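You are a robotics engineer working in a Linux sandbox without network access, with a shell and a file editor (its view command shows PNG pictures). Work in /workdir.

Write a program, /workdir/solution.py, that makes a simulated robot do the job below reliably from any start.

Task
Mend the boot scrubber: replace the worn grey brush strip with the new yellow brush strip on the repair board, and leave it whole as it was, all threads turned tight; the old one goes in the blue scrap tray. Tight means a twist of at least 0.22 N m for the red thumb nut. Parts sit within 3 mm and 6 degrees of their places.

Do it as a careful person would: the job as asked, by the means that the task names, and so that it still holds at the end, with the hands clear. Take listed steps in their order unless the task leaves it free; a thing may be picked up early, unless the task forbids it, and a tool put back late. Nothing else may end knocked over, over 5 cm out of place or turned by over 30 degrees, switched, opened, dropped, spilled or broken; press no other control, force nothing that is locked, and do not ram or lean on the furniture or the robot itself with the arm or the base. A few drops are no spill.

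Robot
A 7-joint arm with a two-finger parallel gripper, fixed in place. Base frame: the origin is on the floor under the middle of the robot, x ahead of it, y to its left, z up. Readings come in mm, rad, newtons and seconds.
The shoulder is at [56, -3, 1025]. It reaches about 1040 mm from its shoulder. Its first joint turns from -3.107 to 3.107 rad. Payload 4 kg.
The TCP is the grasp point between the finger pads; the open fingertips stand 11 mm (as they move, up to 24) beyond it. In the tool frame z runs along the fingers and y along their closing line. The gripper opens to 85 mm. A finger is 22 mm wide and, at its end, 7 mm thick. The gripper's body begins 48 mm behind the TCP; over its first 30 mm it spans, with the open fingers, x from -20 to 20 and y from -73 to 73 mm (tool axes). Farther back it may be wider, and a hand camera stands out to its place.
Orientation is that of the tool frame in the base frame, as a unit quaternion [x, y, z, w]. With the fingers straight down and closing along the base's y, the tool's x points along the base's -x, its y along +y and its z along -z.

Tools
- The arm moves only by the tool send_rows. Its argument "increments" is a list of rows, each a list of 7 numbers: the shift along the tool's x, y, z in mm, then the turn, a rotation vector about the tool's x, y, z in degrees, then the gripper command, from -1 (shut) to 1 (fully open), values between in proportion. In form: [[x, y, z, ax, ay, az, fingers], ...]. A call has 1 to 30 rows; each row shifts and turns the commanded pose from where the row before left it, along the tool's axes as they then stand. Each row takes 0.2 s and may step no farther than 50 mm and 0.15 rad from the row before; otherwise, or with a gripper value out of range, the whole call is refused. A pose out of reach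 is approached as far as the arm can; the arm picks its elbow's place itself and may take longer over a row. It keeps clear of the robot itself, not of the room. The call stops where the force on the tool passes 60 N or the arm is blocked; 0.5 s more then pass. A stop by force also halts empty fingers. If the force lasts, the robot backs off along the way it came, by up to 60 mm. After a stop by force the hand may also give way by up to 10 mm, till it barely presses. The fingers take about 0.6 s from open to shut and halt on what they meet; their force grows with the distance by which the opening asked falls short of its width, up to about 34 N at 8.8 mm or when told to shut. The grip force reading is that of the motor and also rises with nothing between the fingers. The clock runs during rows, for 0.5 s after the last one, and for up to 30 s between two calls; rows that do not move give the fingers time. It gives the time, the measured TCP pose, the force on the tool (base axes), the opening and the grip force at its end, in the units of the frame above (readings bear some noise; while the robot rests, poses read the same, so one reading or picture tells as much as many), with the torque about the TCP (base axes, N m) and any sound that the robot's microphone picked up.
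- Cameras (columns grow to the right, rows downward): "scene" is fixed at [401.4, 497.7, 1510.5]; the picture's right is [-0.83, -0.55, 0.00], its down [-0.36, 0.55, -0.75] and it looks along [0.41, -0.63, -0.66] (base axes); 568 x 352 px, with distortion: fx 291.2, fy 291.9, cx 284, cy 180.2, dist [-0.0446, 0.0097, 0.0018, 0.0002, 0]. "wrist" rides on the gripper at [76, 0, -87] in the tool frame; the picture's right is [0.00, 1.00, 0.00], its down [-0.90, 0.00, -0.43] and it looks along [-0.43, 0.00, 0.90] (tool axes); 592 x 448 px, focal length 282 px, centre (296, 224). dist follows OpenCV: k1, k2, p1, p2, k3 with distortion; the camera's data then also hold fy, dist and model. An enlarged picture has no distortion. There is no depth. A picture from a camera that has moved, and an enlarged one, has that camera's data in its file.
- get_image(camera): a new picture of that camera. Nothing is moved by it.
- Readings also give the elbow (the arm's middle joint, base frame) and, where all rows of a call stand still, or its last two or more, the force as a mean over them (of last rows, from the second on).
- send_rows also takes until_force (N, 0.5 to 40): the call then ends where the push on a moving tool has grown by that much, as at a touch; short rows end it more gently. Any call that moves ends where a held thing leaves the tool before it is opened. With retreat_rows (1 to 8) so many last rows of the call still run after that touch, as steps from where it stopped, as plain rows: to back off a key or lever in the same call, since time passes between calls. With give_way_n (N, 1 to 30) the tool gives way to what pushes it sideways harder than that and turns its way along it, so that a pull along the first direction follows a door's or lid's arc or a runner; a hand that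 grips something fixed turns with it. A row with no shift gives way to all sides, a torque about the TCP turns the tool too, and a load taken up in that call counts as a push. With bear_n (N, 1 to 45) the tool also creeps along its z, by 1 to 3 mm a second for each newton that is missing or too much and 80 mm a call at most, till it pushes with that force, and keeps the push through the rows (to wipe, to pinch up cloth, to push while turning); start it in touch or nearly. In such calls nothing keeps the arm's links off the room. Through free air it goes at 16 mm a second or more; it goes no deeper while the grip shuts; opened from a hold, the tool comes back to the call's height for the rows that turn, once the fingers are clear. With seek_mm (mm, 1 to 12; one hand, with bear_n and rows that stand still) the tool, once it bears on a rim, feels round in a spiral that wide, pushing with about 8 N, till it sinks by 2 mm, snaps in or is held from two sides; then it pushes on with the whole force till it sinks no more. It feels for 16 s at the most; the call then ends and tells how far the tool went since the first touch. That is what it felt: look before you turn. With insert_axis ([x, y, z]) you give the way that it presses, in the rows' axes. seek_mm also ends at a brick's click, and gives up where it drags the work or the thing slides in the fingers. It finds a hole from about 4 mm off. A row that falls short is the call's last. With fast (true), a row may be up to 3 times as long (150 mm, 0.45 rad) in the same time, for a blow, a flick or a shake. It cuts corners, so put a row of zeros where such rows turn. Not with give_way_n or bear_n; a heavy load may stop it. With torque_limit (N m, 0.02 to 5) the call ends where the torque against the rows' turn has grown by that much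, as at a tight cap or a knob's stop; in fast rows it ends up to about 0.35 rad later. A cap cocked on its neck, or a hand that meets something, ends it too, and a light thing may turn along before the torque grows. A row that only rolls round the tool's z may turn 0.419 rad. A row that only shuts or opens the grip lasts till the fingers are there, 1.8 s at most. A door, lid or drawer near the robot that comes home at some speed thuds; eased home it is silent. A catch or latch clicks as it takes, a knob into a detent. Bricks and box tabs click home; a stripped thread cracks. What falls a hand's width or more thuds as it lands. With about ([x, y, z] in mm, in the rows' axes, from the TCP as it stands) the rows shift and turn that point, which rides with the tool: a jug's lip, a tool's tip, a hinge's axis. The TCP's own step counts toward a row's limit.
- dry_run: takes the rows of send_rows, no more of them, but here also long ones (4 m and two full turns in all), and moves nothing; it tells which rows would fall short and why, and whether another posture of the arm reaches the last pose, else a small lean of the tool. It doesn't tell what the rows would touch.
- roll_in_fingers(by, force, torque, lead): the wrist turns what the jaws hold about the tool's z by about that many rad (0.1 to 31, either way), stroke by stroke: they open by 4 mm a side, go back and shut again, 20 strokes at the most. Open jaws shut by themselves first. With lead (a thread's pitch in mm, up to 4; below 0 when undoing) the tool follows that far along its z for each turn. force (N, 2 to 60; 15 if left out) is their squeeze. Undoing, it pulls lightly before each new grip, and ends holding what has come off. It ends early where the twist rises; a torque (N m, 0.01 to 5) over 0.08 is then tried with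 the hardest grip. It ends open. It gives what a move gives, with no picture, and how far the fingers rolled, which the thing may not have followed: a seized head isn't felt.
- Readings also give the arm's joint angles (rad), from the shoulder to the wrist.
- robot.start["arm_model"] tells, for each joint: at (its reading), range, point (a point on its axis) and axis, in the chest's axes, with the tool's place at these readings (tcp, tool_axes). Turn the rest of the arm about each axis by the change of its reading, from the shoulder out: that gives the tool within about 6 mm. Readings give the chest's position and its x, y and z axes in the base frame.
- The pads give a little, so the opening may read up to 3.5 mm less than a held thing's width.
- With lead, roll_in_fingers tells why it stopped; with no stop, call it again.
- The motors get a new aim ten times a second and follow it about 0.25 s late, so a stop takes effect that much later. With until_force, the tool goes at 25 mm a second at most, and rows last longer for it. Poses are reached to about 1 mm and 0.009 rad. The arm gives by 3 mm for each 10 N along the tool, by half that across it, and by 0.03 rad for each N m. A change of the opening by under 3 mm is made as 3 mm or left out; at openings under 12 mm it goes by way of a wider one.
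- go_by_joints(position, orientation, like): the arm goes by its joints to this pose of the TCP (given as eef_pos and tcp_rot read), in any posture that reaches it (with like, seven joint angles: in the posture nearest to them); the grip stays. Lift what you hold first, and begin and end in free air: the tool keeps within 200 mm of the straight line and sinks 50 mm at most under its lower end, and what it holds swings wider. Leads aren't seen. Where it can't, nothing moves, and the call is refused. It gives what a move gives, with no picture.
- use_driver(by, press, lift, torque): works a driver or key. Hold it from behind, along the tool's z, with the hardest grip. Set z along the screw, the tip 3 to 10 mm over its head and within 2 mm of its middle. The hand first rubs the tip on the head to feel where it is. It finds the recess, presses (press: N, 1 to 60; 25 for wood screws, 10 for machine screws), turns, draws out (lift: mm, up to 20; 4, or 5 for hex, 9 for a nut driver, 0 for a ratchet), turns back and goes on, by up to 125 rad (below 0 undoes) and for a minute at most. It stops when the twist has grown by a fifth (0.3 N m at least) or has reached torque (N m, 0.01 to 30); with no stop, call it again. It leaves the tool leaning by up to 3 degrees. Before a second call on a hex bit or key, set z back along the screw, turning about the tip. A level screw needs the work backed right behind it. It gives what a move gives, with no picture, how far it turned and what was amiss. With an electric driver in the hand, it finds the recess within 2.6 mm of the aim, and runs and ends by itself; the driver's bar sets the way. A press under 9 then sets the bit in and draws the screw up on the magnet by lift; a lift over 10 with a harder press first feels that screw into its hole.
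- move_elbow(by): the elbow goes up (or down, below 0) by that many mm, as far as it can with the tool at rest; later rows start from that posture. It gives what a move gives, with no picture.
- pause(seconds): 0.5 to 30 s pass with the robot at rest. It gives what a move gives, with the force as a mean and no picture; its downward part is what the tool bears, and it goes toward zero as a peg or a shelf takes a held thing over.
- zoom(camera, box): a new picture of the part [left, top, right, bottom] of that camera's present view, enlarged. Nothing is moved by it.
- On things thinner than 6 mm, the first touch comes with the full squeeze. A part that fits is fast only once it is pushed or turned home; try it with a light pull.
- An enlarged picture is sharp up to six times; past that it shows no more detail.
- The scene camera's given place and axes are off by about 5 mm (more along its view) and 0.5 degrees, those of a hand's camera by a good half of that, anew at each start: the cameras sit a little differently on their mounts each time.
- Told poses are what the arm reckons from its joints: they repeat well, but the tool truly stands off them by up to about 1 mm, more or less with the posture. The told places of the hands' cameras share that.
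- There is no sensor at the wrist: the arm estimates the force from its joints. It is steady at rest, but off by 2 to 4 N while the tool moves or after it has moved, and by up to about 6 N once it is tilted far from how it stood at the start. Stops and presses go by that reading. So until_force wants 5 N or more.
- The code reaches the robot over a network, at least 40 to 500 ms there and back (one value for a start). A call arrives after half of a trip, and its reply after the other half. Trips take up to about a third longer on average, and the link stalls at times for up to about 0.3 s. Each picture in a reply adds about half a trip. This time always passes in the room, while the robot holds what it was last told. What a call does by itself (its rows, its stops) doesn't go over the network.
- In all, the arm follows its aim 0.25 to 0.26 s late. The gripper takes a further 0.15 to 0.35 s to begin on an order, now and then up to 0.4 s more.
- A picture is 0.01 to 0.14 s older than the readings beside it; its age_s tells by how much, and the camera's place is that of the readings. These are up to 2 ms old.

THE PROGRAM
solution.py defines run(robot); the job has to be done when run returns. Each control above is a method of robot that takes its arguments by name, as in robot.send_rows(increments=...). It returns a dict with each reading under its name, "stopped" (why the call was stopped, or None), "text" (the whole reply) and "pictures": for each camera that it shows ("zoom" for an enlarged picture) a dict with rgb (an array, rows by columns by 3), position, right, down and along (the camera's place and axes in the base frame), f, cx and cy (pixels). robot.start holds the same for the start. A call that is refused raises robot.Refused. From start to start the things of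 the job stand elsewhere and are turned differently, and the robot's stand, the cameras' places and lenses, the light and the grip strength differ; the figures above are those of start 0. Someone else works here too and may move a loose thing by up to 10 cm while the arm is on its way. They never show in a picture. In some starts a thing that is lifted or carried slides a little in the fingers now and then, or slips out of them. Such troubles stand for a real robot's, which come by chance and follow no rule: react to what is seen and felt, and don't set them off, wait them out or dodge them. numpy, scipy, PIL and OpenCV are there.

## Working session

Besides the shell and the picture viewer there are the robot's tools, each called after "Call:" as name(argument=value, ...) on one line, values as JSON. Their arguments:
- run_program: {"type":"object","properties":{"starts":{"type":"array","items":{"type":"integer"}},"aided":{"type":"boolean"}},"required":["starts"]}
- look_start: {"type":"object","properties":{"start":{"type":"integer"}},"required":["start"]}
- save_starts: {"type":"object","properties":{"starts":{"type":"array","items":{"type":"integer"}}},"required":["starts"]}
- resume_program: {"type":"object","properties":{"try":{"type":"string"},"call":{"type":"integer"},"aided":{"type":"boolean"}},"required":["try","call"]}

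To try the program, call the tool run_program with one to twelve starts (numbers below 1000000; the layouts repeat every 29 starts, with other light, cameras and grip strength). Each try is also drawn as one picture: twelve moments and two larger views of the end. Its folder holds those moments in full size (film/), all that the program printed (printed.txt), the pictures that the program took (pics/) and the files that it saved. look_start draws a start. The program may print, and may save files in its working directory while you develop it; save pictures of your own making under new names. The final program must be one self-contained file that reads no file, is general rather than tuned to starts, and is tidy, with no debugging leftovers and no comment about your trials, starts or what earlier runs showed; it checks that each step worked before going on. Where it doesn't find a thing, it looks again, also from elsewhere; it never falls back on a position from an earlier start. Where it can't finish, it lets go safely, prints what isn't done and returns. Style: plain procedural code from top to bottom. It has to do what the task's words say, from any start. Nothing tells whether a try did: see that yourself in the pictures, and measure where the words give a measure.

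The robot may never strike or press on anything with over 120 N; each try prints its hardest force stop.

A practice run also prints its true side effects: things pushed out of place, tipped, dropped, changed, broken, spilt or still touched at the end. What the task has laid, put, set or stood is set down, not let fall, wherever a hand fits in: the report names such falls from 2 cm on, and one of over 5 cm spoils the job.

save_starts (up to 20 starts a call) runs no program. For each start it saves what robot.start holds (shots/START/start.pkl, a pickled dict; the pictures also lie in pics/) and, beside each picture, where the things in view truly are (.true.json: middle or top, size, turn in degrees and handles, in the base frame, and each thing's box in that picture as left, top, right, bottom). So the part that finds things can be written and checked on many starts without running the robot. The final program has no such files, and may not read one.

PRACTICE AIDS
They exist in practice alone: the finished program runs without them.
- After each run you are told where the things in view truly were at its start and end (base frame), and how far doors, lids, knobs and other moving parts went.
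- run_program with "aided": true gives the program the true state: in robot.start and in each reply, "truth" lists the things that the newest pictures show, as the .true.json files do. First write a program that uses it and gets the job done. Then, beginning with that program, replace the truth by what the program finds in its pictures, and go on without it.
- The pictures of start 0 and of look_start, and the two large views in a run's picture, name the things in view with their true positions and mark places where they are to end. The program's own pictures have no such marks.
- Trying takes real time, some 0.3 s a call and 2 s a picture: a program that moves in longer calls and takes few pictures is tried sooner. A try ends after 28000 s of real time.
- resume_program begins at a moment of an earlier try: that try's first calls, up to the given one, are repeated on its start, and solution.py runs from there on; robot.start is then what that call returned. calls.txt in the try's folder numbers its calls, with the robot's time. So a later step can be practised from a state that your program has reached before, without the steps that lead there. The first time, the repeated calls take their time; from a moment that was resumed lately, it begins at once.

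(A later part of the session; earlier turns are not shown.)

Call:
run_program(starts=[216,217,218,219,220,221,222,223,224,225,226,227])

```text
start 216: the program ran to its end; ended at 1145 s after 547 calls; force stops 0; side effects: none; picture: runs/042_start216/film.png
truly, at the start (base frame, mm): yellow brush strip middle [619.0, -90.0, 786.0], turned -90.0 degrees; yellow brush strip middle [675.0, 85.0, 778.0], turned 0.0 degrees; yellow brush strip middle [727.0, -90.0, 786.0], turned -90.0 degrees; yellow brush strip middle [781.0, -90.0, 786.0], turned -90.0 degrees; black side brush middle [700.0, -6.0, 821.0], turned -90.0 degrees; black side brush middle [700.0, -175.0, 821.0], turned 90.0 degrees; red thumb nut middle [700.0, 5.0, 865.0], turned -90.0 degrees; red thumb nut middle [700.0, -185.0, 865.0], turned -90.0 degrees; worn grey brush strip middle [673.0, -90.0, 785.0], turned -90.0 degrees; scrap tray top [675.0, 188.0, 763.0], turned -90.0 degrees; blue scrap tray middle [675.0, 188.0, 774.0], turned -90.0 degrees; yellow duster middle [598.0, 379.0, 767.0], its own corners [[506.0, 413.0, 751.0], [509.0, 330.0, 759.0], [690.0, 377.0, 751.0], [609.0, 484.0, 751.0]], 28% lying open
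truly, at the end (base frame, mm): yellow brush strip middle [619.0, -90.0, 786.0], turned -90.0 degrees; yellow brush strip middle [674.0, -90.0, 786.0], turned -90.0 degrees; yellow brush strip middle [728.0, -90.0, 786.0], turned -90.0 degrees; yellow brush strip middle [782.0, -90.0, 786.0], turned -90.0 degrees; black side brush middle [701.0, -5.0, 821.0], turned -90.0 degrees; black side brush middle [700.0, -174.0, 821.0], turned 90.0 degrees; red thumb nut middle [700.0, 5.0, 865.0], turned 107.0 degrees; red thumb nut middle [700.0, -185.0, 865.0], turned 154.0 degrees; worn grey brush strip middle [676.0, 189.0, 781.0], turned 0.0 degrees; scrap tray top [675.0, 188.0, 763.0], turned -90.0 degrees; boot scrubber frame middle [700.0, -90.0, 813.0], turned -90.0 degrees; repair board middle [675.0, -90.0, 754.0], turned -90.0 degrees; blue scrap tray middle [675.0, 188.0, 774.0], turned -90.0 degrees
The right thumb nut is tight at about 0.46 N m.
The left thumb nut is tight at about 0.45 N m.
The scrubber is mended.

start 217: the program ran to its end; ended at 866 s after 492 calls; force stops 0; side effects: none; picture: runs/042_start217/film.png
truly, at the start (base frame, mm): yellow brush strip middle [569.0, -190.0, 786.0], turned -90.0 degrees; yellow brush strip middle [625.0, -15.0, 778.0], turned 0.0 degrees; yellow brush strip middle [677.0, -190.0, 786.0], turned -90.0 degrees; yellow brush strip middle [731.0, -190.0, 786.0], turned -90.0 degrees; black side brush middle [650.0, -105.0, 821.0], turned -90.0 degrees; black side brush middle [650.0, -275.0, 821.0], turned 90.0 degrees; red thumb nut middle [650.0, -95.0, 865.0], turned -90.0 degrees; red thumb nut middle [650.0, -285.0, 865.0], turned -90.0 degrees; worn grey brush strip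 middle [623.0, -190.0, 785.0], turned -90.0 degrees; scrap tray top [625.0, 88.0, 763.0], turned -90.0 degrees; yellow duster middle [548.0, 279.0, 767.0], its own corners [[456.0, 313.0, 751.0], [458.0, 230.0, 759.0], [640.0, 277.0, 751.0], [559.0, 385.0, 751.0]], 28% lying open; blue scrap tray middle [625.0, 88.0, 774.0], turned -90.0 degrees
truly, at the end (base frame, mm): yellow brush strip middle [569.0, -190.0, 786.0], turned -90.0 degrees; yellow brush strip middle [623.0, -191.0, 786.0], turned -90.0 degrees; yellow brush strip middle [677.0, -190.0, 786.0], turned -90.0 degrees; yellow brush strip middle [731.0, -190.0, 786.0], turned -90.0 degrees; black side brush middle [650.0, -106.0, 821.0], turned -90.0 degrees; black side brush middle [650.0, -275.0, 821.0], turned 90.0 degrees; red thumb nut middle [650.0, -95.0, 865.0], turned -116.0 degrees; red thumb nut middle [650.0, -285.0, 865.0], turned 86.0 degrees; worn grey brush strip middle [625.0, 88.0, 781.0], turned 0.0 degrees; scrap tray top [625.0, 88.0, 763.0], turned -90.0 degrees; boot scrubber frame middle [650.0, -190.0, 813.0], turned -90.0 degrees; repair board middle [625.0, -190.0, 754.0], turned -90.0 degrees; blue scrap tray middle [625.0, 88.0, 774.0], turned -90.0 degrees
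The right thumb nut is tight at about 0.52 N m.
The left thumb nut is tight at about 0.47 N m.
The scrubber is mended.

start 218: the program ran to its end; ended at 969 s after 519 calls; force stops 0; side effects: none; picture: runs/042_start218/film.png
truly, at the start (base frame, mm): yellow brush strip middle [569.0, -90.0, 786.0], turned -90.0 degrees; yellow brush strip middle [625.0, 85.0, 778.0], turned 0.0 degrees; yellow brush strip middle [677.0, -90.0, 786.0], turned -90.0 degrees; yellow brush strip middle [731.0, -90.0, 786.0], turned -90.0 degrees; black side brush middle [650.0, -6.0, 821.0], turned -90.0 degrees; black side brush middle [650.0, -175.0, 821.0], turned 90.0 degrees; red thumb nut middle [650.0, 5.0, 865.0], turned -90.0 degrees; red thumb nut middle [650.0, -185.0, 865.0], turned -90.0 degrees; worn grey brush strip middle [623.0, -90.0, 785.0], turned -90.0 degrees; scrap tray top [625.0, 188.0, 763.0], turned -90.0 degrees
truly, at the end (base frame, mm): yellow brush strip middle [568.0, -91.0, 786.0], turned -90.0 degrees; yellow brush strip middle [623.0, -91.0, 786.0], turned -90.0 degrees; yellow brush strip middle [676.0, -91.0, 786.0], turned -90.0 degrees; yellow brush strip middle [730.0, -90.0, 786.0], turned -90.0 degrees; black side brush middle [650.0, -5.0, 821.0], turned -90.0 degrees; black side brush middle [650.0, -175.0, 821.0], turned 90.0 degrees; red thumb nut middle [649.0, 4.0, 865.0], turned -127.0 degrees; red thumb nut middle [650.0, -186.0, 865.0], turned 104.0 degrees; worn grey brush strip middle [625.0, 187.0, 781.0], turned 0.0 degrees; scrap tray top [625.0, 187.0, 763.0], turned -90.0 degrees; boot scrubber frame middle [649.0, -91.0, 813.0], turned -90.0 degrees; repair board middle [625.0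, -91.0, 754.0], turned -90.0 degrees; blue scrap tray middle [625.0, 187.0, 774.0], turned -90.0 degrees
The right thumb nut is tight at about 0.46 N m.
The left thumb nut is tight at about 0.42 N m.
The scrubber is mended.

start 219: the program ran to its end; ended at 1034 s after 567 calls; force stops 0; side effects: none; picture: runs/042_start219/film.png
truly, at the start (base frame, mm): yellow brush strip middle [619.0, -140.0, 786.0], turned -90.0 degrees; yellow brush strip middle [675.0, 35.0, 778.0], turned 0.0 degrees; yellow brush strip middle [727.0, -140.0, 786.0], turned -90.0 degrees; yellow brush strip middle [781.0, -140.0, 786.0], turned -90.0 degrees; black side brush middle [700.0, -55.0, 821.0], turned -90.0 degrees; black side brush middle [700.0, -225.0, 821.0], turned 90.0 degrees; red thumb nut middle [700.0, -45.0, 865.0], turned -90.0 degrees; red thumb nut middle [700.0, -235.0, 865.0], turned -90.0 degrees; worn grey brush strip middle [673.0, -140.0, 785.0], turned -90.0 degrees; scrap tray top [675.0, 138.0, 763.0], turned -90.0 degrees; repair board middle [675.0, -140.0, 754.0], turned -90.0 degrees; boot scrubber frame middle [700.0, -140.0, 813.0], turned -90.0 degrees
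truly, at the end (base frame, mm): yellow brush strip middle [620.0, -140.0, 786.0], turned -90.0 degrees; yellow brush strip middle [674.0, -140.0, 786.0], turned -90.0 degrees; yellow brush strip middle [728.0, -140.0, 786.0], turned -90.0 degrees; yellow brush strip middle [782.0, -140.0, 786.0], turned -90.0 degrees; black side brush middle [700.0, -55.0, 821.0], turned -90.0 degrees; black side brush middle [701.0, -224.0, 821.0], turned 90.0 degrees; red thumb nut middle [701.0, -45.0, 865.0], turned -120.0 degrees; red thumb nut middle [701.0, -235.0, 865.0], turned 103.0 degrees; worn grey brush strip middle [675.0, 137.0, 781.0], turned 0.0 degrees; scrap tray top [676.0, 138.0, 763.0], turned -90.0 degrees; boot scrubber frame middle [701.0, -140.0, 813.0], turned -90.0 degrees; repair board middle [676.0, -140.0, 754.0], turned -90.0 degrees; blue scrap tray middle [676.0, 138.0, 774.0], turned -90.0 degrees
Trying again: the left side brush slipped out of the fingers.
The right thumb nut is tight at about 0.42 N m.
The left thumb nut is tight at about 0.48 N m.
The scrubber is mended.

start 220: the program ran to its end; ended at 1000 s after 496 calls; force stops 0; side effects: none; picture: runs/042_start220/film.png
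truly, at the start (base frame, mm): yellow brush strip middle [669.0, -90.0, 786.0], turned -90.0 degrees; yellow brush strip middle [725.0, 85.0, 778.0], turned 0.0 degrees; yellow brush strip middle [777.0, -90.0, 786.0], turned -90.0 degrees; yellow brush strip middle [831.0, -90.0, 786.0], turned -90.0 degrees; black side brush middle [750.0, -6.0, 821.0], turned -90.0 degrees; black side brush middle [750.0, -175.0, 821.0], turned 90.0 degrees; red thumb nut middle [750.0, 5.0, 865.0], turned -90.0 degrees; red thumb nut middle [750.0, -185.0, 865.0], turned -90.0 degrees; worn grey brush strip middle [723.0, -90.0, 785.0], turned -90.0 degrees; scrap tray top [725.0, 188.0, 763.0], turned -90.0 degrees
truly, at the end (base frame, mm): yellow brush strip middle [669.0, -90.0, 786.0], turned -90.0 degrees; yellow brush strip middle [724.0, -90.0, 786.0], turned -90.0 degrees; yellow brush strip middle [778.0, -90.0, 786.0], turned -90.0 degrees; yellow brush strip middle [831.0, -90.0, 786.0], turned -90.0 degrees; black side brush middle [750.0, -5.0, 821.0], turned -90.0 degrees; black side brush middle [750.0, -174.0, 821.0], turned 90.0 degrees; red thumb nut middle [750.0, 5.0, 865.0], turned -127.0 degrees; red thumb nut middle [750.0, -185.0, 865.0], turned -143.0 degrees; worn grey brush strip middle [724.0, 188.0, 781.0], turned 0.0 degrees; scrap tray top [725.0, 188.0, 763.0], turned -90.0 degrees; boot scrubber frame middle [750.0, -90.0, 813.0], turned -90.0 degrees; repair board middle [725.0, -90.0, 754.0], turned -90.0 degrees; blue scrap tray middle [725.0, 188.0, 774.0], turned -90.0 degrees
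The right thumb nut is tight at about 0.56 N m.
The left thumb nut is tight at about 0.46 N m.
The scrubber is mended.

start 221: the program ran to its end; ended at 895 s after 499 calls; force stops 0; side effects: none; picture: runs/042_start221/film.png
truly, at the start (base frame, mm): yellow brush strip middle [669.0, -40.0, 786.0], turned -90.0 degrees; yellow brush strip middle [661.0, 140.0, 778.0], turned 0.0 degrees; yellow brush strip middle [777.0, -40.0, 786.0], turned -90.0 degrees; yellow brush strip middle [831.0, -40.0, 786.0], turned -90.0 degrees; black side brush middle [750.0, 44.0, 821.0], turned -90.0 degrees; black side brush middle [750.0, -125.0, 821.0], turned 90.0 degrees; red thumb nut middle [750.0, 55.0, 865.0], turned -90.0 degrees; red thumb nut middle [750.0, -135.0, 865.0], turned -90.0 degrees; worn grey brush strip middle [723.0, -40.0, 785.0], turned -90.0 degrees; scrap tray top [725.0, 238.0, 763.0], turned -90.0 degrees; beige rag middle [692.0, -519.0, 767.0], its own corners [[703.0, -525.0, 753.0], [775.0, -566.0, 753.0], [624.0, -622.0, 757.0], [620.0, -479.0, 753.0]], 38% lying open
truly, at the end (base frame, mm): yellow brush strip middle [669.0, -40.0, 786.0], turned -90.0 degrees; yellow brush strip middle [724.0, -41.0, 786.0], turned -90.0 degrees; yellow brush strip middle [778.0, -41.0, 786.0], turned -90.0 degrees; yellow brush strip middle [831.0, -41.0, 786.0], turned -90.0 degrees; black side brush middle [751.0, 44.0, 821.0], turned -90.0 degrees; black side brush middle [751.0, -125.0, 821.0], turned 90.0 degrees; red thumb nut middle [750.0, 54.0, 865.0], turned -124.0 degrees; red thumb nut middle [750.0, -136.0, 865.0], turned -127.0 degrees; worn grey brush strip middle [725.0, 237.0, 781.0], turned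 0.0 degrees; scrap tray top [725.0, 238.0, 763.0], turned -90.0 degrees; boot scrubber frame middle [750.0, -41.0, 813.0], turned -90.0 degrees; repair board middle [725.0, -40.0, 754.0], turned -90.0 degrees; blue scrap tray middle [725.0, 238.0, 774.0], turned -90.0 degrees
The right thumb nut is tight at about 0.50 N m.
The left thumb nut is tight at about 0.43 N m.
The scrubber is mended.

start 222: the program ran to its end; ended at 1094 s after 518 calls; force stops 0; side effects: none; picture: runs/042_start222/film.png
truly, at the start (base frame, mm): yellow brush strip middle [569.0, -40.0, 786.0], turned -90.0 degrees; yellow brush strip middle [625.0, 135.0, 778.0], turned 0.0 degrees; yellow brush strip middle [677.0, -40.0, 786.0], turned -90.0 degrees; yellow brush strip middle [731.0, -40.0, 786.0], turned -90.0 degrees; black side brush middle [650.0, 45.0, 821.0], turned -90.0 degrees; black side brush middle [650.0, -125.0, 821.0], turned 90.0 degrees; red thumb nut middle [650.0, 55.0, 865.0], turned -90.0 degrees; red thumb nut middle [650.0, -135.0, 865.0], turned -90.0 degrees; worn grey brush strip middle [623.0, -40.0, 785.0], turned -90.0 degrees; scrap tray top [625.0, 238.0, 763.0], turned -90.0 degrees; boot scrubber frame middle [650.0, -40.0, 813.0], turned -90.0 degrees; repair board middle [625.0, -40.0, 754.0], turned -90.0 degrees
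truly, at the end (base frame, mm): yellow brush strip middle [569.0, -41.0, 786.0], turned -90.0 degrees; yellow brush strip middle [623.0, -41.0, 786.0], turned -90.0 degrees; yellow brush strip middle [677.0, -40.0, 786.0], turned -90.0 degrees; yellow brush strip middle [731.0, -40.0, 786.0], turned -90.0 degrees; black side brush middle [650.0, 44.0, 821.0], turned -90.0 degrees; black side brush middle [650.0, -125.0, 821.0], turned 90.0 degrees; red thumb nut middle [650.0, 55.0, 865.0], turned 120.0 degrees; red thumb nut middle [650.0, -135.0, 865.0], turned -147.0 degrees; worn grey brush strip middle [627.0, 239.0, 781.0], turned 0.0 degrees; scrap tray top [625.0, 238.0, 763.0], turned -90.0 degrees; boot scrubber frame middle [650.0, -40.0, 813.0], turned -90.0 degrees; repair board middle [625.0, -40.0, 754.0], turned -90.0 degrees; blue scrap tray middle [625.0, 238.0, 774.0], turned -90.0 degrees
The right thumb nut is tight at about 0.43 N m.
The left thumb nut is tight at about 0.46 N m.
The scrubber is mended.

start 223: the program ran to its end; ended at 1143 s after 519 calls; force stops 0; side effects: none; picture: runs/042_start223/film.png
truly, at the start (base frame, mm): yellow brush strip middle [669.0, 10.0, 786.0], turned -90.0 degrees; yellow brush strip middle [725.0, 185.0, 778.0], turned 0.0 degrees; yellow brush strip middle [777.0, 10.0, 786.0], turned -90.0 degrees; yellow brush strip middle [831.0, 10.0, 786.0], turned -90.0 degrees; black side brush middle [750.0, 94.0, 821.0], turned -90.0 degrees; black side brush middle [750.0, -75.0, 821.0], turned 90.0 degrees; red thumb nut middle [750.0, 105.0, 865.0], turned -90.0 degrees; red thumb nut middle [750.0, -85.0, 865.0], turned -90.0 degrees; worn grey brush strip middle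 [723.0, 10.0, 785.0], turned -90.0 degrees; scrap tray top [725.0, 288.0, 763.0], turned -90.0 degrees; repair board middle [725.0, 10.0, 754.0], turned -90.0 degrees; blue scrap tray middle [725.0, 288.0, 774.0], turned -90.0 degrees
truly, at the end (base frame, mm): yellow brush strip middle [668.0, 10.0, 786.0], turned -90.0 degrees; yellow brush strip middle [723.0, 10.0, 786.0], turned 90.0 degrees; yellow brush strip middle [777.0, 10.0, 786.0], turned -90.0 degrees; yellow brush strip middle [831.0, 10.0, 786.0], turned -90.0 degrees; black side brush middle [748.0, 94.0, 821.0], turned -91.0 degrees; black side brush middle [750.0, -75.0, 821.0], turned 90.0 degrees; red thumb nut middle [749.0, 105.0, 865.0], turned 25.0 degrees; red thumb nut middle [749.0, -85.0, 865.0], turned -135.0 degrees; worn grey brush strip middle [724.0, 288.0, 781.0], turned 180.0 degrees; scrap tray top [725.0, 288.0, 763.0], turned -90.0 degrees; boot scrubber frame middle [749.0, 10.0, 813.0], turned -90.0 degrees; repair board middle [725.0, 10.0, 754.0], turned -90.0 degrees; blue scrap tray middle [725.0, 288.0, 774.0], turned -90.0 degrees
The right thumb nut is tight at about 0.43 N m.
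The left thumb nut is tight at about 0.44 N m.
The scrubber is mended.

start 224: the program ran to its end; ended at 962 s after 501 calls; force stops 0; side effects: none; picture: runs/042_start224/film.png
truly, at the start (base frame, mm): yellow brush strip middle [669.0, -90.0, 786.0], turned -90.0 degrees; yellow brush strip middle [715.0, 97.0, 778.0], turned -174.0 degrees; yellow brush strip middle [777.0, -90.0, 786.0], turned -90.0 degrees; yellow brush strip middle [831.0, -90.0, 786.0], turned -90.0 degrees; black side brush middle [750.0, -6.0, 821.0], turned -90.0 degrees; black side brush middle [750.0, -175.0, 821.0], turned 90.0 degrees; red thumb nut middle [750.0, 5.0, 865.0], turned -90.0 degrees; red thumb nut middle [750.0, -185.0, 865.0], turned -90.0 degrees; worn grey brush strip middle [723.0, -90.0, 785.0], turned -90.0 degrees; scrap tray top [725.0, 188.0, 763.0], turned -90.0 degrees; repair board middle [725.0, -90.0, 754.0], turned -90.0 degrees
truly, at the end (base frame, mm): yellow brush strip middle [669.0, -89.0, 786.0], turned -90.0 degrees; yellow brush strip middle [724.0, -90.0, 786.0], turned 90.0 degrees; yellow brush strip middle [777.0, -90.0, 786.0], turned -90.0 degrees; yellow brush strip middle [831.0, -90.0, 786.0], turned -90.0 degrees; black side brush middle [751.0, -5.0, 821.0], turned -90.0 degrees; black side brush middle [750.0, -175.0, 821.0], turned 90.0 degrees; red thumb nut middle [750.0, 5.0, 865.0], turned 136.0 degrees; red thumb nut middle [750.0, -185.0, 865.0], turned -140.0 degrees; worn grey brush strip middle [726.0, 187.0, 781.0], turned 0.0 degrees; scrap tray top [725.0, 188.0, 763.0], turned -90.0 degrees; boot scrubber frame middle [750.0, -90.0, 813.0], turned -90.0 degrees; repair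 board middle [725.0, -90.0, 754.0], turned -90.0 degrees; blue scrap tray middle [725.0, 188.0, 774.0], turned -90.0 degrees
The right thumb nut is tight at about 0.47 N m.
The left thumb nut is tight at about 0.48 N m.
The scrubber is mended.

start 225: the program ran to its end; ended at 1089 s after 579 calls; force stops 0; side effects: none; picture: runs/042_start225/film.png
truly, at the start (base frame, mm): yellow brush strip middle [619.0, -190.0, 786.0], turned -90.0 degrees; yellow brush strip middle [688.0, -34.0, 778.0], turned 177.0 degrees; yellow brush strip middle [727.0, -190.0, 786.0], turned -90.0 degrees; yellow brush strip middle [781.0, -190.0, 786.0], turned -90.0 degrees; black side brush middle [700.0, -105.0, 821.0], turned -90.0 degrees; black side brush middle [700.0, -275.0, 821.0], turned 90.0 degrees; red thumb nut middle [700.0, -95.0, 865.0], turned -90.0 degrees; red thumb nut middle [700.0, -285.0, 865.0], turned -90.0 degrees; worn grey brush strip middle [673.0, -190.0, 785.0], turned -90.0 degrees; scrap tray top [670.0, 59.0, 763.0], turned 84.0 degrees; yellow duster middle [598.0, 279.0, 767.0], its own corners [[506.0, 313.0, 751.0], [508.0, 230.0, 759.0], [690.0, 277.0, 751.0], [609.0, 385.0, 751.0]], 28% lying open; blue scrap tray middle [670.0, 59.0, 774.0], turned 84.0 degrees
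truly, at the end (base frame, mm): yellow brush strip middle [619.0, -190.0, 786.0], turned -90.0 degrees; yellow brush strip middle [673.0, -190.0, 786.0], turned 90.0 degrees; yellow brush strip middle [727.0, -190.0, 786.0], turned -90.0 degrees; yellow brush strip middle [781.0, -190.0, 786.0], turned -90.0 degrees; black side brush middle [700.0, -106.0, 821.0], turned -90.0 degrees; black side brush middle [701.0, -275.0, 821.0], turned 90.0 degrees; red thumb nut middle [700.0, -95.0, 865.0], turned -114.0 degrees; red thumb nut middle [700.0, -285.0, 865.0], turned -154.0 degrees; worn grey brush strip middle [670.0, 59.0, 781.0], turned -6.0 degrees; scrap tray top [670.0, 59.0, 763.0], turned 84.0 degrees; boot scrubber frame middle [700.0, -190.0, 813.0], turned -90.0 degrees; repair board middle [675.0, -190.0, 754.0], turned -90.0 degrees; blue scrap tray middle [670.0, 59.0, 774.0], turned 84.0 degrees
The right thumb nut is tight at about 0.49 N m.
The left thumb nut is tight at about 0.48 N m.
The scrubber is mended.

start 226: the program ran to its end; ended at 970 s after 514 calls; force stops 0; side effects: none; picture: runs/042_start226/film.png
truly, at the start (base frame, mm): yellow brush strip middle [519.0, -140.0, 786.0], turned -90.0 degrees; yellow brush strip middle [499.0, 55.0, 778.0], turned -5.0 degrees; yellow brush strip middle [627.0, -140.0, 786.0], turned -90.0 degrees; yellow brush strip middle [681.0, -140.0, 786.0], turned -90.0 degrees; black side brush middle [600.0, -56.0, 821.0], turned -90.0 degrees; black side brush middle [600.0, -225.0, 821.0], turned 90.0 degrees; red thumb nut middle [600.0, -45.0, 865.0], turned -90.0 degrees; red thumb nut middle [600.0, -235.0, 865.0], turned -90.0 degrees; worn grey brush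 strip middle [573.0, -140.0, 785.0], turned -90.0 degrees; scrap tray top [575.0, 138.0, 763.0], turned -90.0 degrees; boot scrubber frame middle [600.0, -140.0, 813.0], turned -90.0 degrees; repair board middle [575.0, -140.0, 754.0], turned -90.0 degrees
truly, at the end (base frame, mm): yellow brush strip middle [519.0, -140.0, 786.0], turned -90.0 degrees; yellow brush strip middle [574.0, -140.0, 786.0], turned -90.0 degrees; yellow brush strip middle [628.0, -140.0, 786.0], turned -90.0 degrees; yellow brush strip middle [681.0, -140.0, 786.0], turned -90.0 degrees; black side brush middle [601.0, -56.0, 821.0], turned -90.0 degrees; black side brush middle [600.0, -225.0, 821.0], turned 90.0 degrees; red thumb nut middle [600.0, -45.0, 865.0], turned -133.0 degrees; red thumb nut middle [600.0, -235.0, 865.0], turned 86.0 degrees; worn grey brush strip middle [574.0, 138.0, 781.0], turned 0.0 degrees; scrap tray top [575.0, 138.0, 763.0], turned -90.0 degrees; boot scrubber frame middle [600.0, -140.0, 813.0], turned -90.0 degrees; repair board middle [575.0, -140.0, 754.0], turned -90.0 degrees; blue scrap tray middle [575.0, 138.0, 774.0], turned -90.0 degrees
The right thumb nut is tight at about 0.51 N m.
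The left thumb nut is tight at about 0.52 N m.
The scrubber is mended.

start 227: the program ran to its end; ended at 904 s after 537 calls; force stops 0; side effects: none; picture: runs/042_start227/film.png
truly, at the start (base frame, mm): yellow brush strip middle [619.0, -90.0, 786.0], turned -90.0 degrees; yellow brush strip middle [675.0, 85.0, 778.0], turned 0.0 degrees; yellow brush strip middle [727.0, -90.0, 786.0], turned -90.0 degrees; yellow brush strip middle [781.0, -90.0, 786.0], turned -90.0 degrees; black side brush middle [700.0, -6.0, 821.0], turned -90.0 degrees; black side brush middle [700.0, -175.0, 821.0], turned 90.0 degrees; red thumb nut middle [700.0, 5.0, 865.0], turned -90.0 degrees; red thumb nut middle [700.0, -185.0, 865.0], turned -90.0 degrees; worn grey brush strip middle [673.0, -90.0, 785.0], turned -90.0 degrees; scrap tray top [675.0, 188.0, 763.0], turned -90.0 degrees; repair board middle [675.0, -90.0, 754.0], turned -90.0 degrees; boot scrubber frame middle [700.0, -90.0, 813.0], turned -90.0 degrees
truly, at the end (base frame, mm): yellow brush strip middle [619.0, -90.0, 786.0], turned -90.0 degrees; yellow brush strip middle [673.0, -89.0, 786.0], turned -90.0 degrees; yellow brush strip middle [727.0, -90.0, 786.0], turned -90.0 degrees; yellow brush strip middle [781.0, -90.0, 786.0], turned -90.0 degrees; black side brush middle [701.0, -5.0, 821.0], turned -90.0 degrees; black side brush middle [700.0, -174.0, 821.0], turned 90.0 degrees; red thumb nut middle [700.0, 5.0, 865.0], turned -149.0 degrees; red thumb nut middle [700.0, -185.0, 865.0], turned 99.0 degrees; worn grey brush strip middle [676.0, 187.0, 781.0], turned 0.0 degrees; scrap tray top [675.0, 188.0, 763.0], turned -90.0 degrees; boot scrubber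 frame middle [700.0, -90.0, 813.0], turned -90.0 degrees; repair board middle [675.0, -90.0, 754.0], turned -90.0 degrees; blue scrap tray middle [675.0, 188.0, 774.0], turned -90.0 degrees
The right thumb nut is tight at about 0.47 N m.
The left thumb nut is tight at about 0.53 N m.
The scrubber is mended.
```

View /workdir/runs/042_start219/film.png

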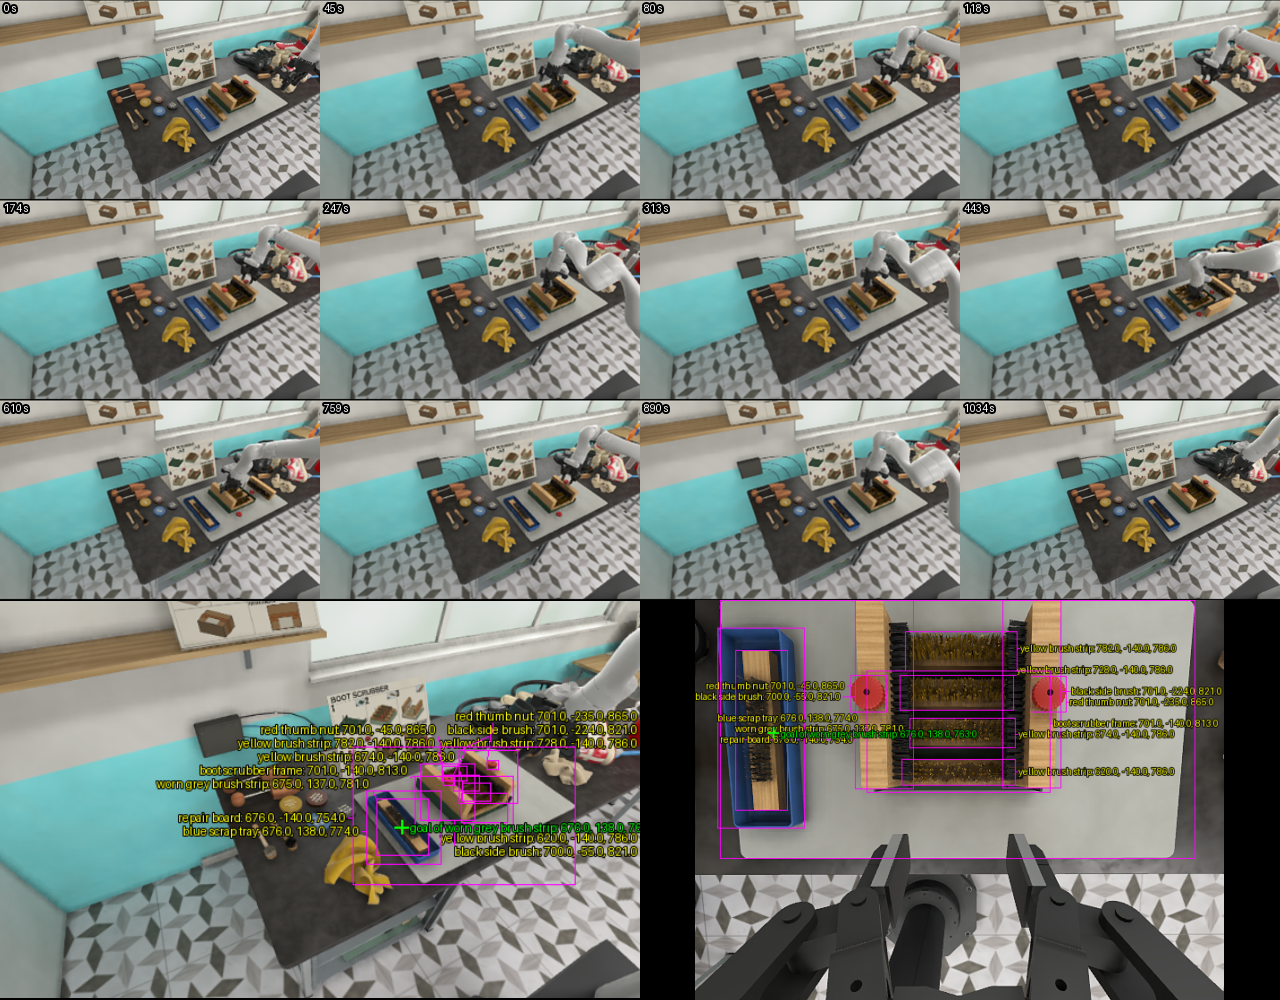

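```bash
cd /workdir; cmp core.py solution.py && echo same; grep -n "open(\|truth\|pickle\|print(" solution.py; grep -il "crack" runs/042*/calls.txt; tail -3 runs/042_start219/calls.txt | cut -c1-200
```

```text
same
1014:            print(f"Trying again: {mishap}.")
1430:                print(f"The {nut.name} is tight at about {twist:.2f} N m.")
1574:        print("The scrubber is mended.")
1576:        print(f"Stopped: {trouble}. Not done: {'; '.join(name for name, _ in steps)}.")
565 1030.2 s zoom
566 1031.6 s send_rows
567 1033.9 s send_rows
```

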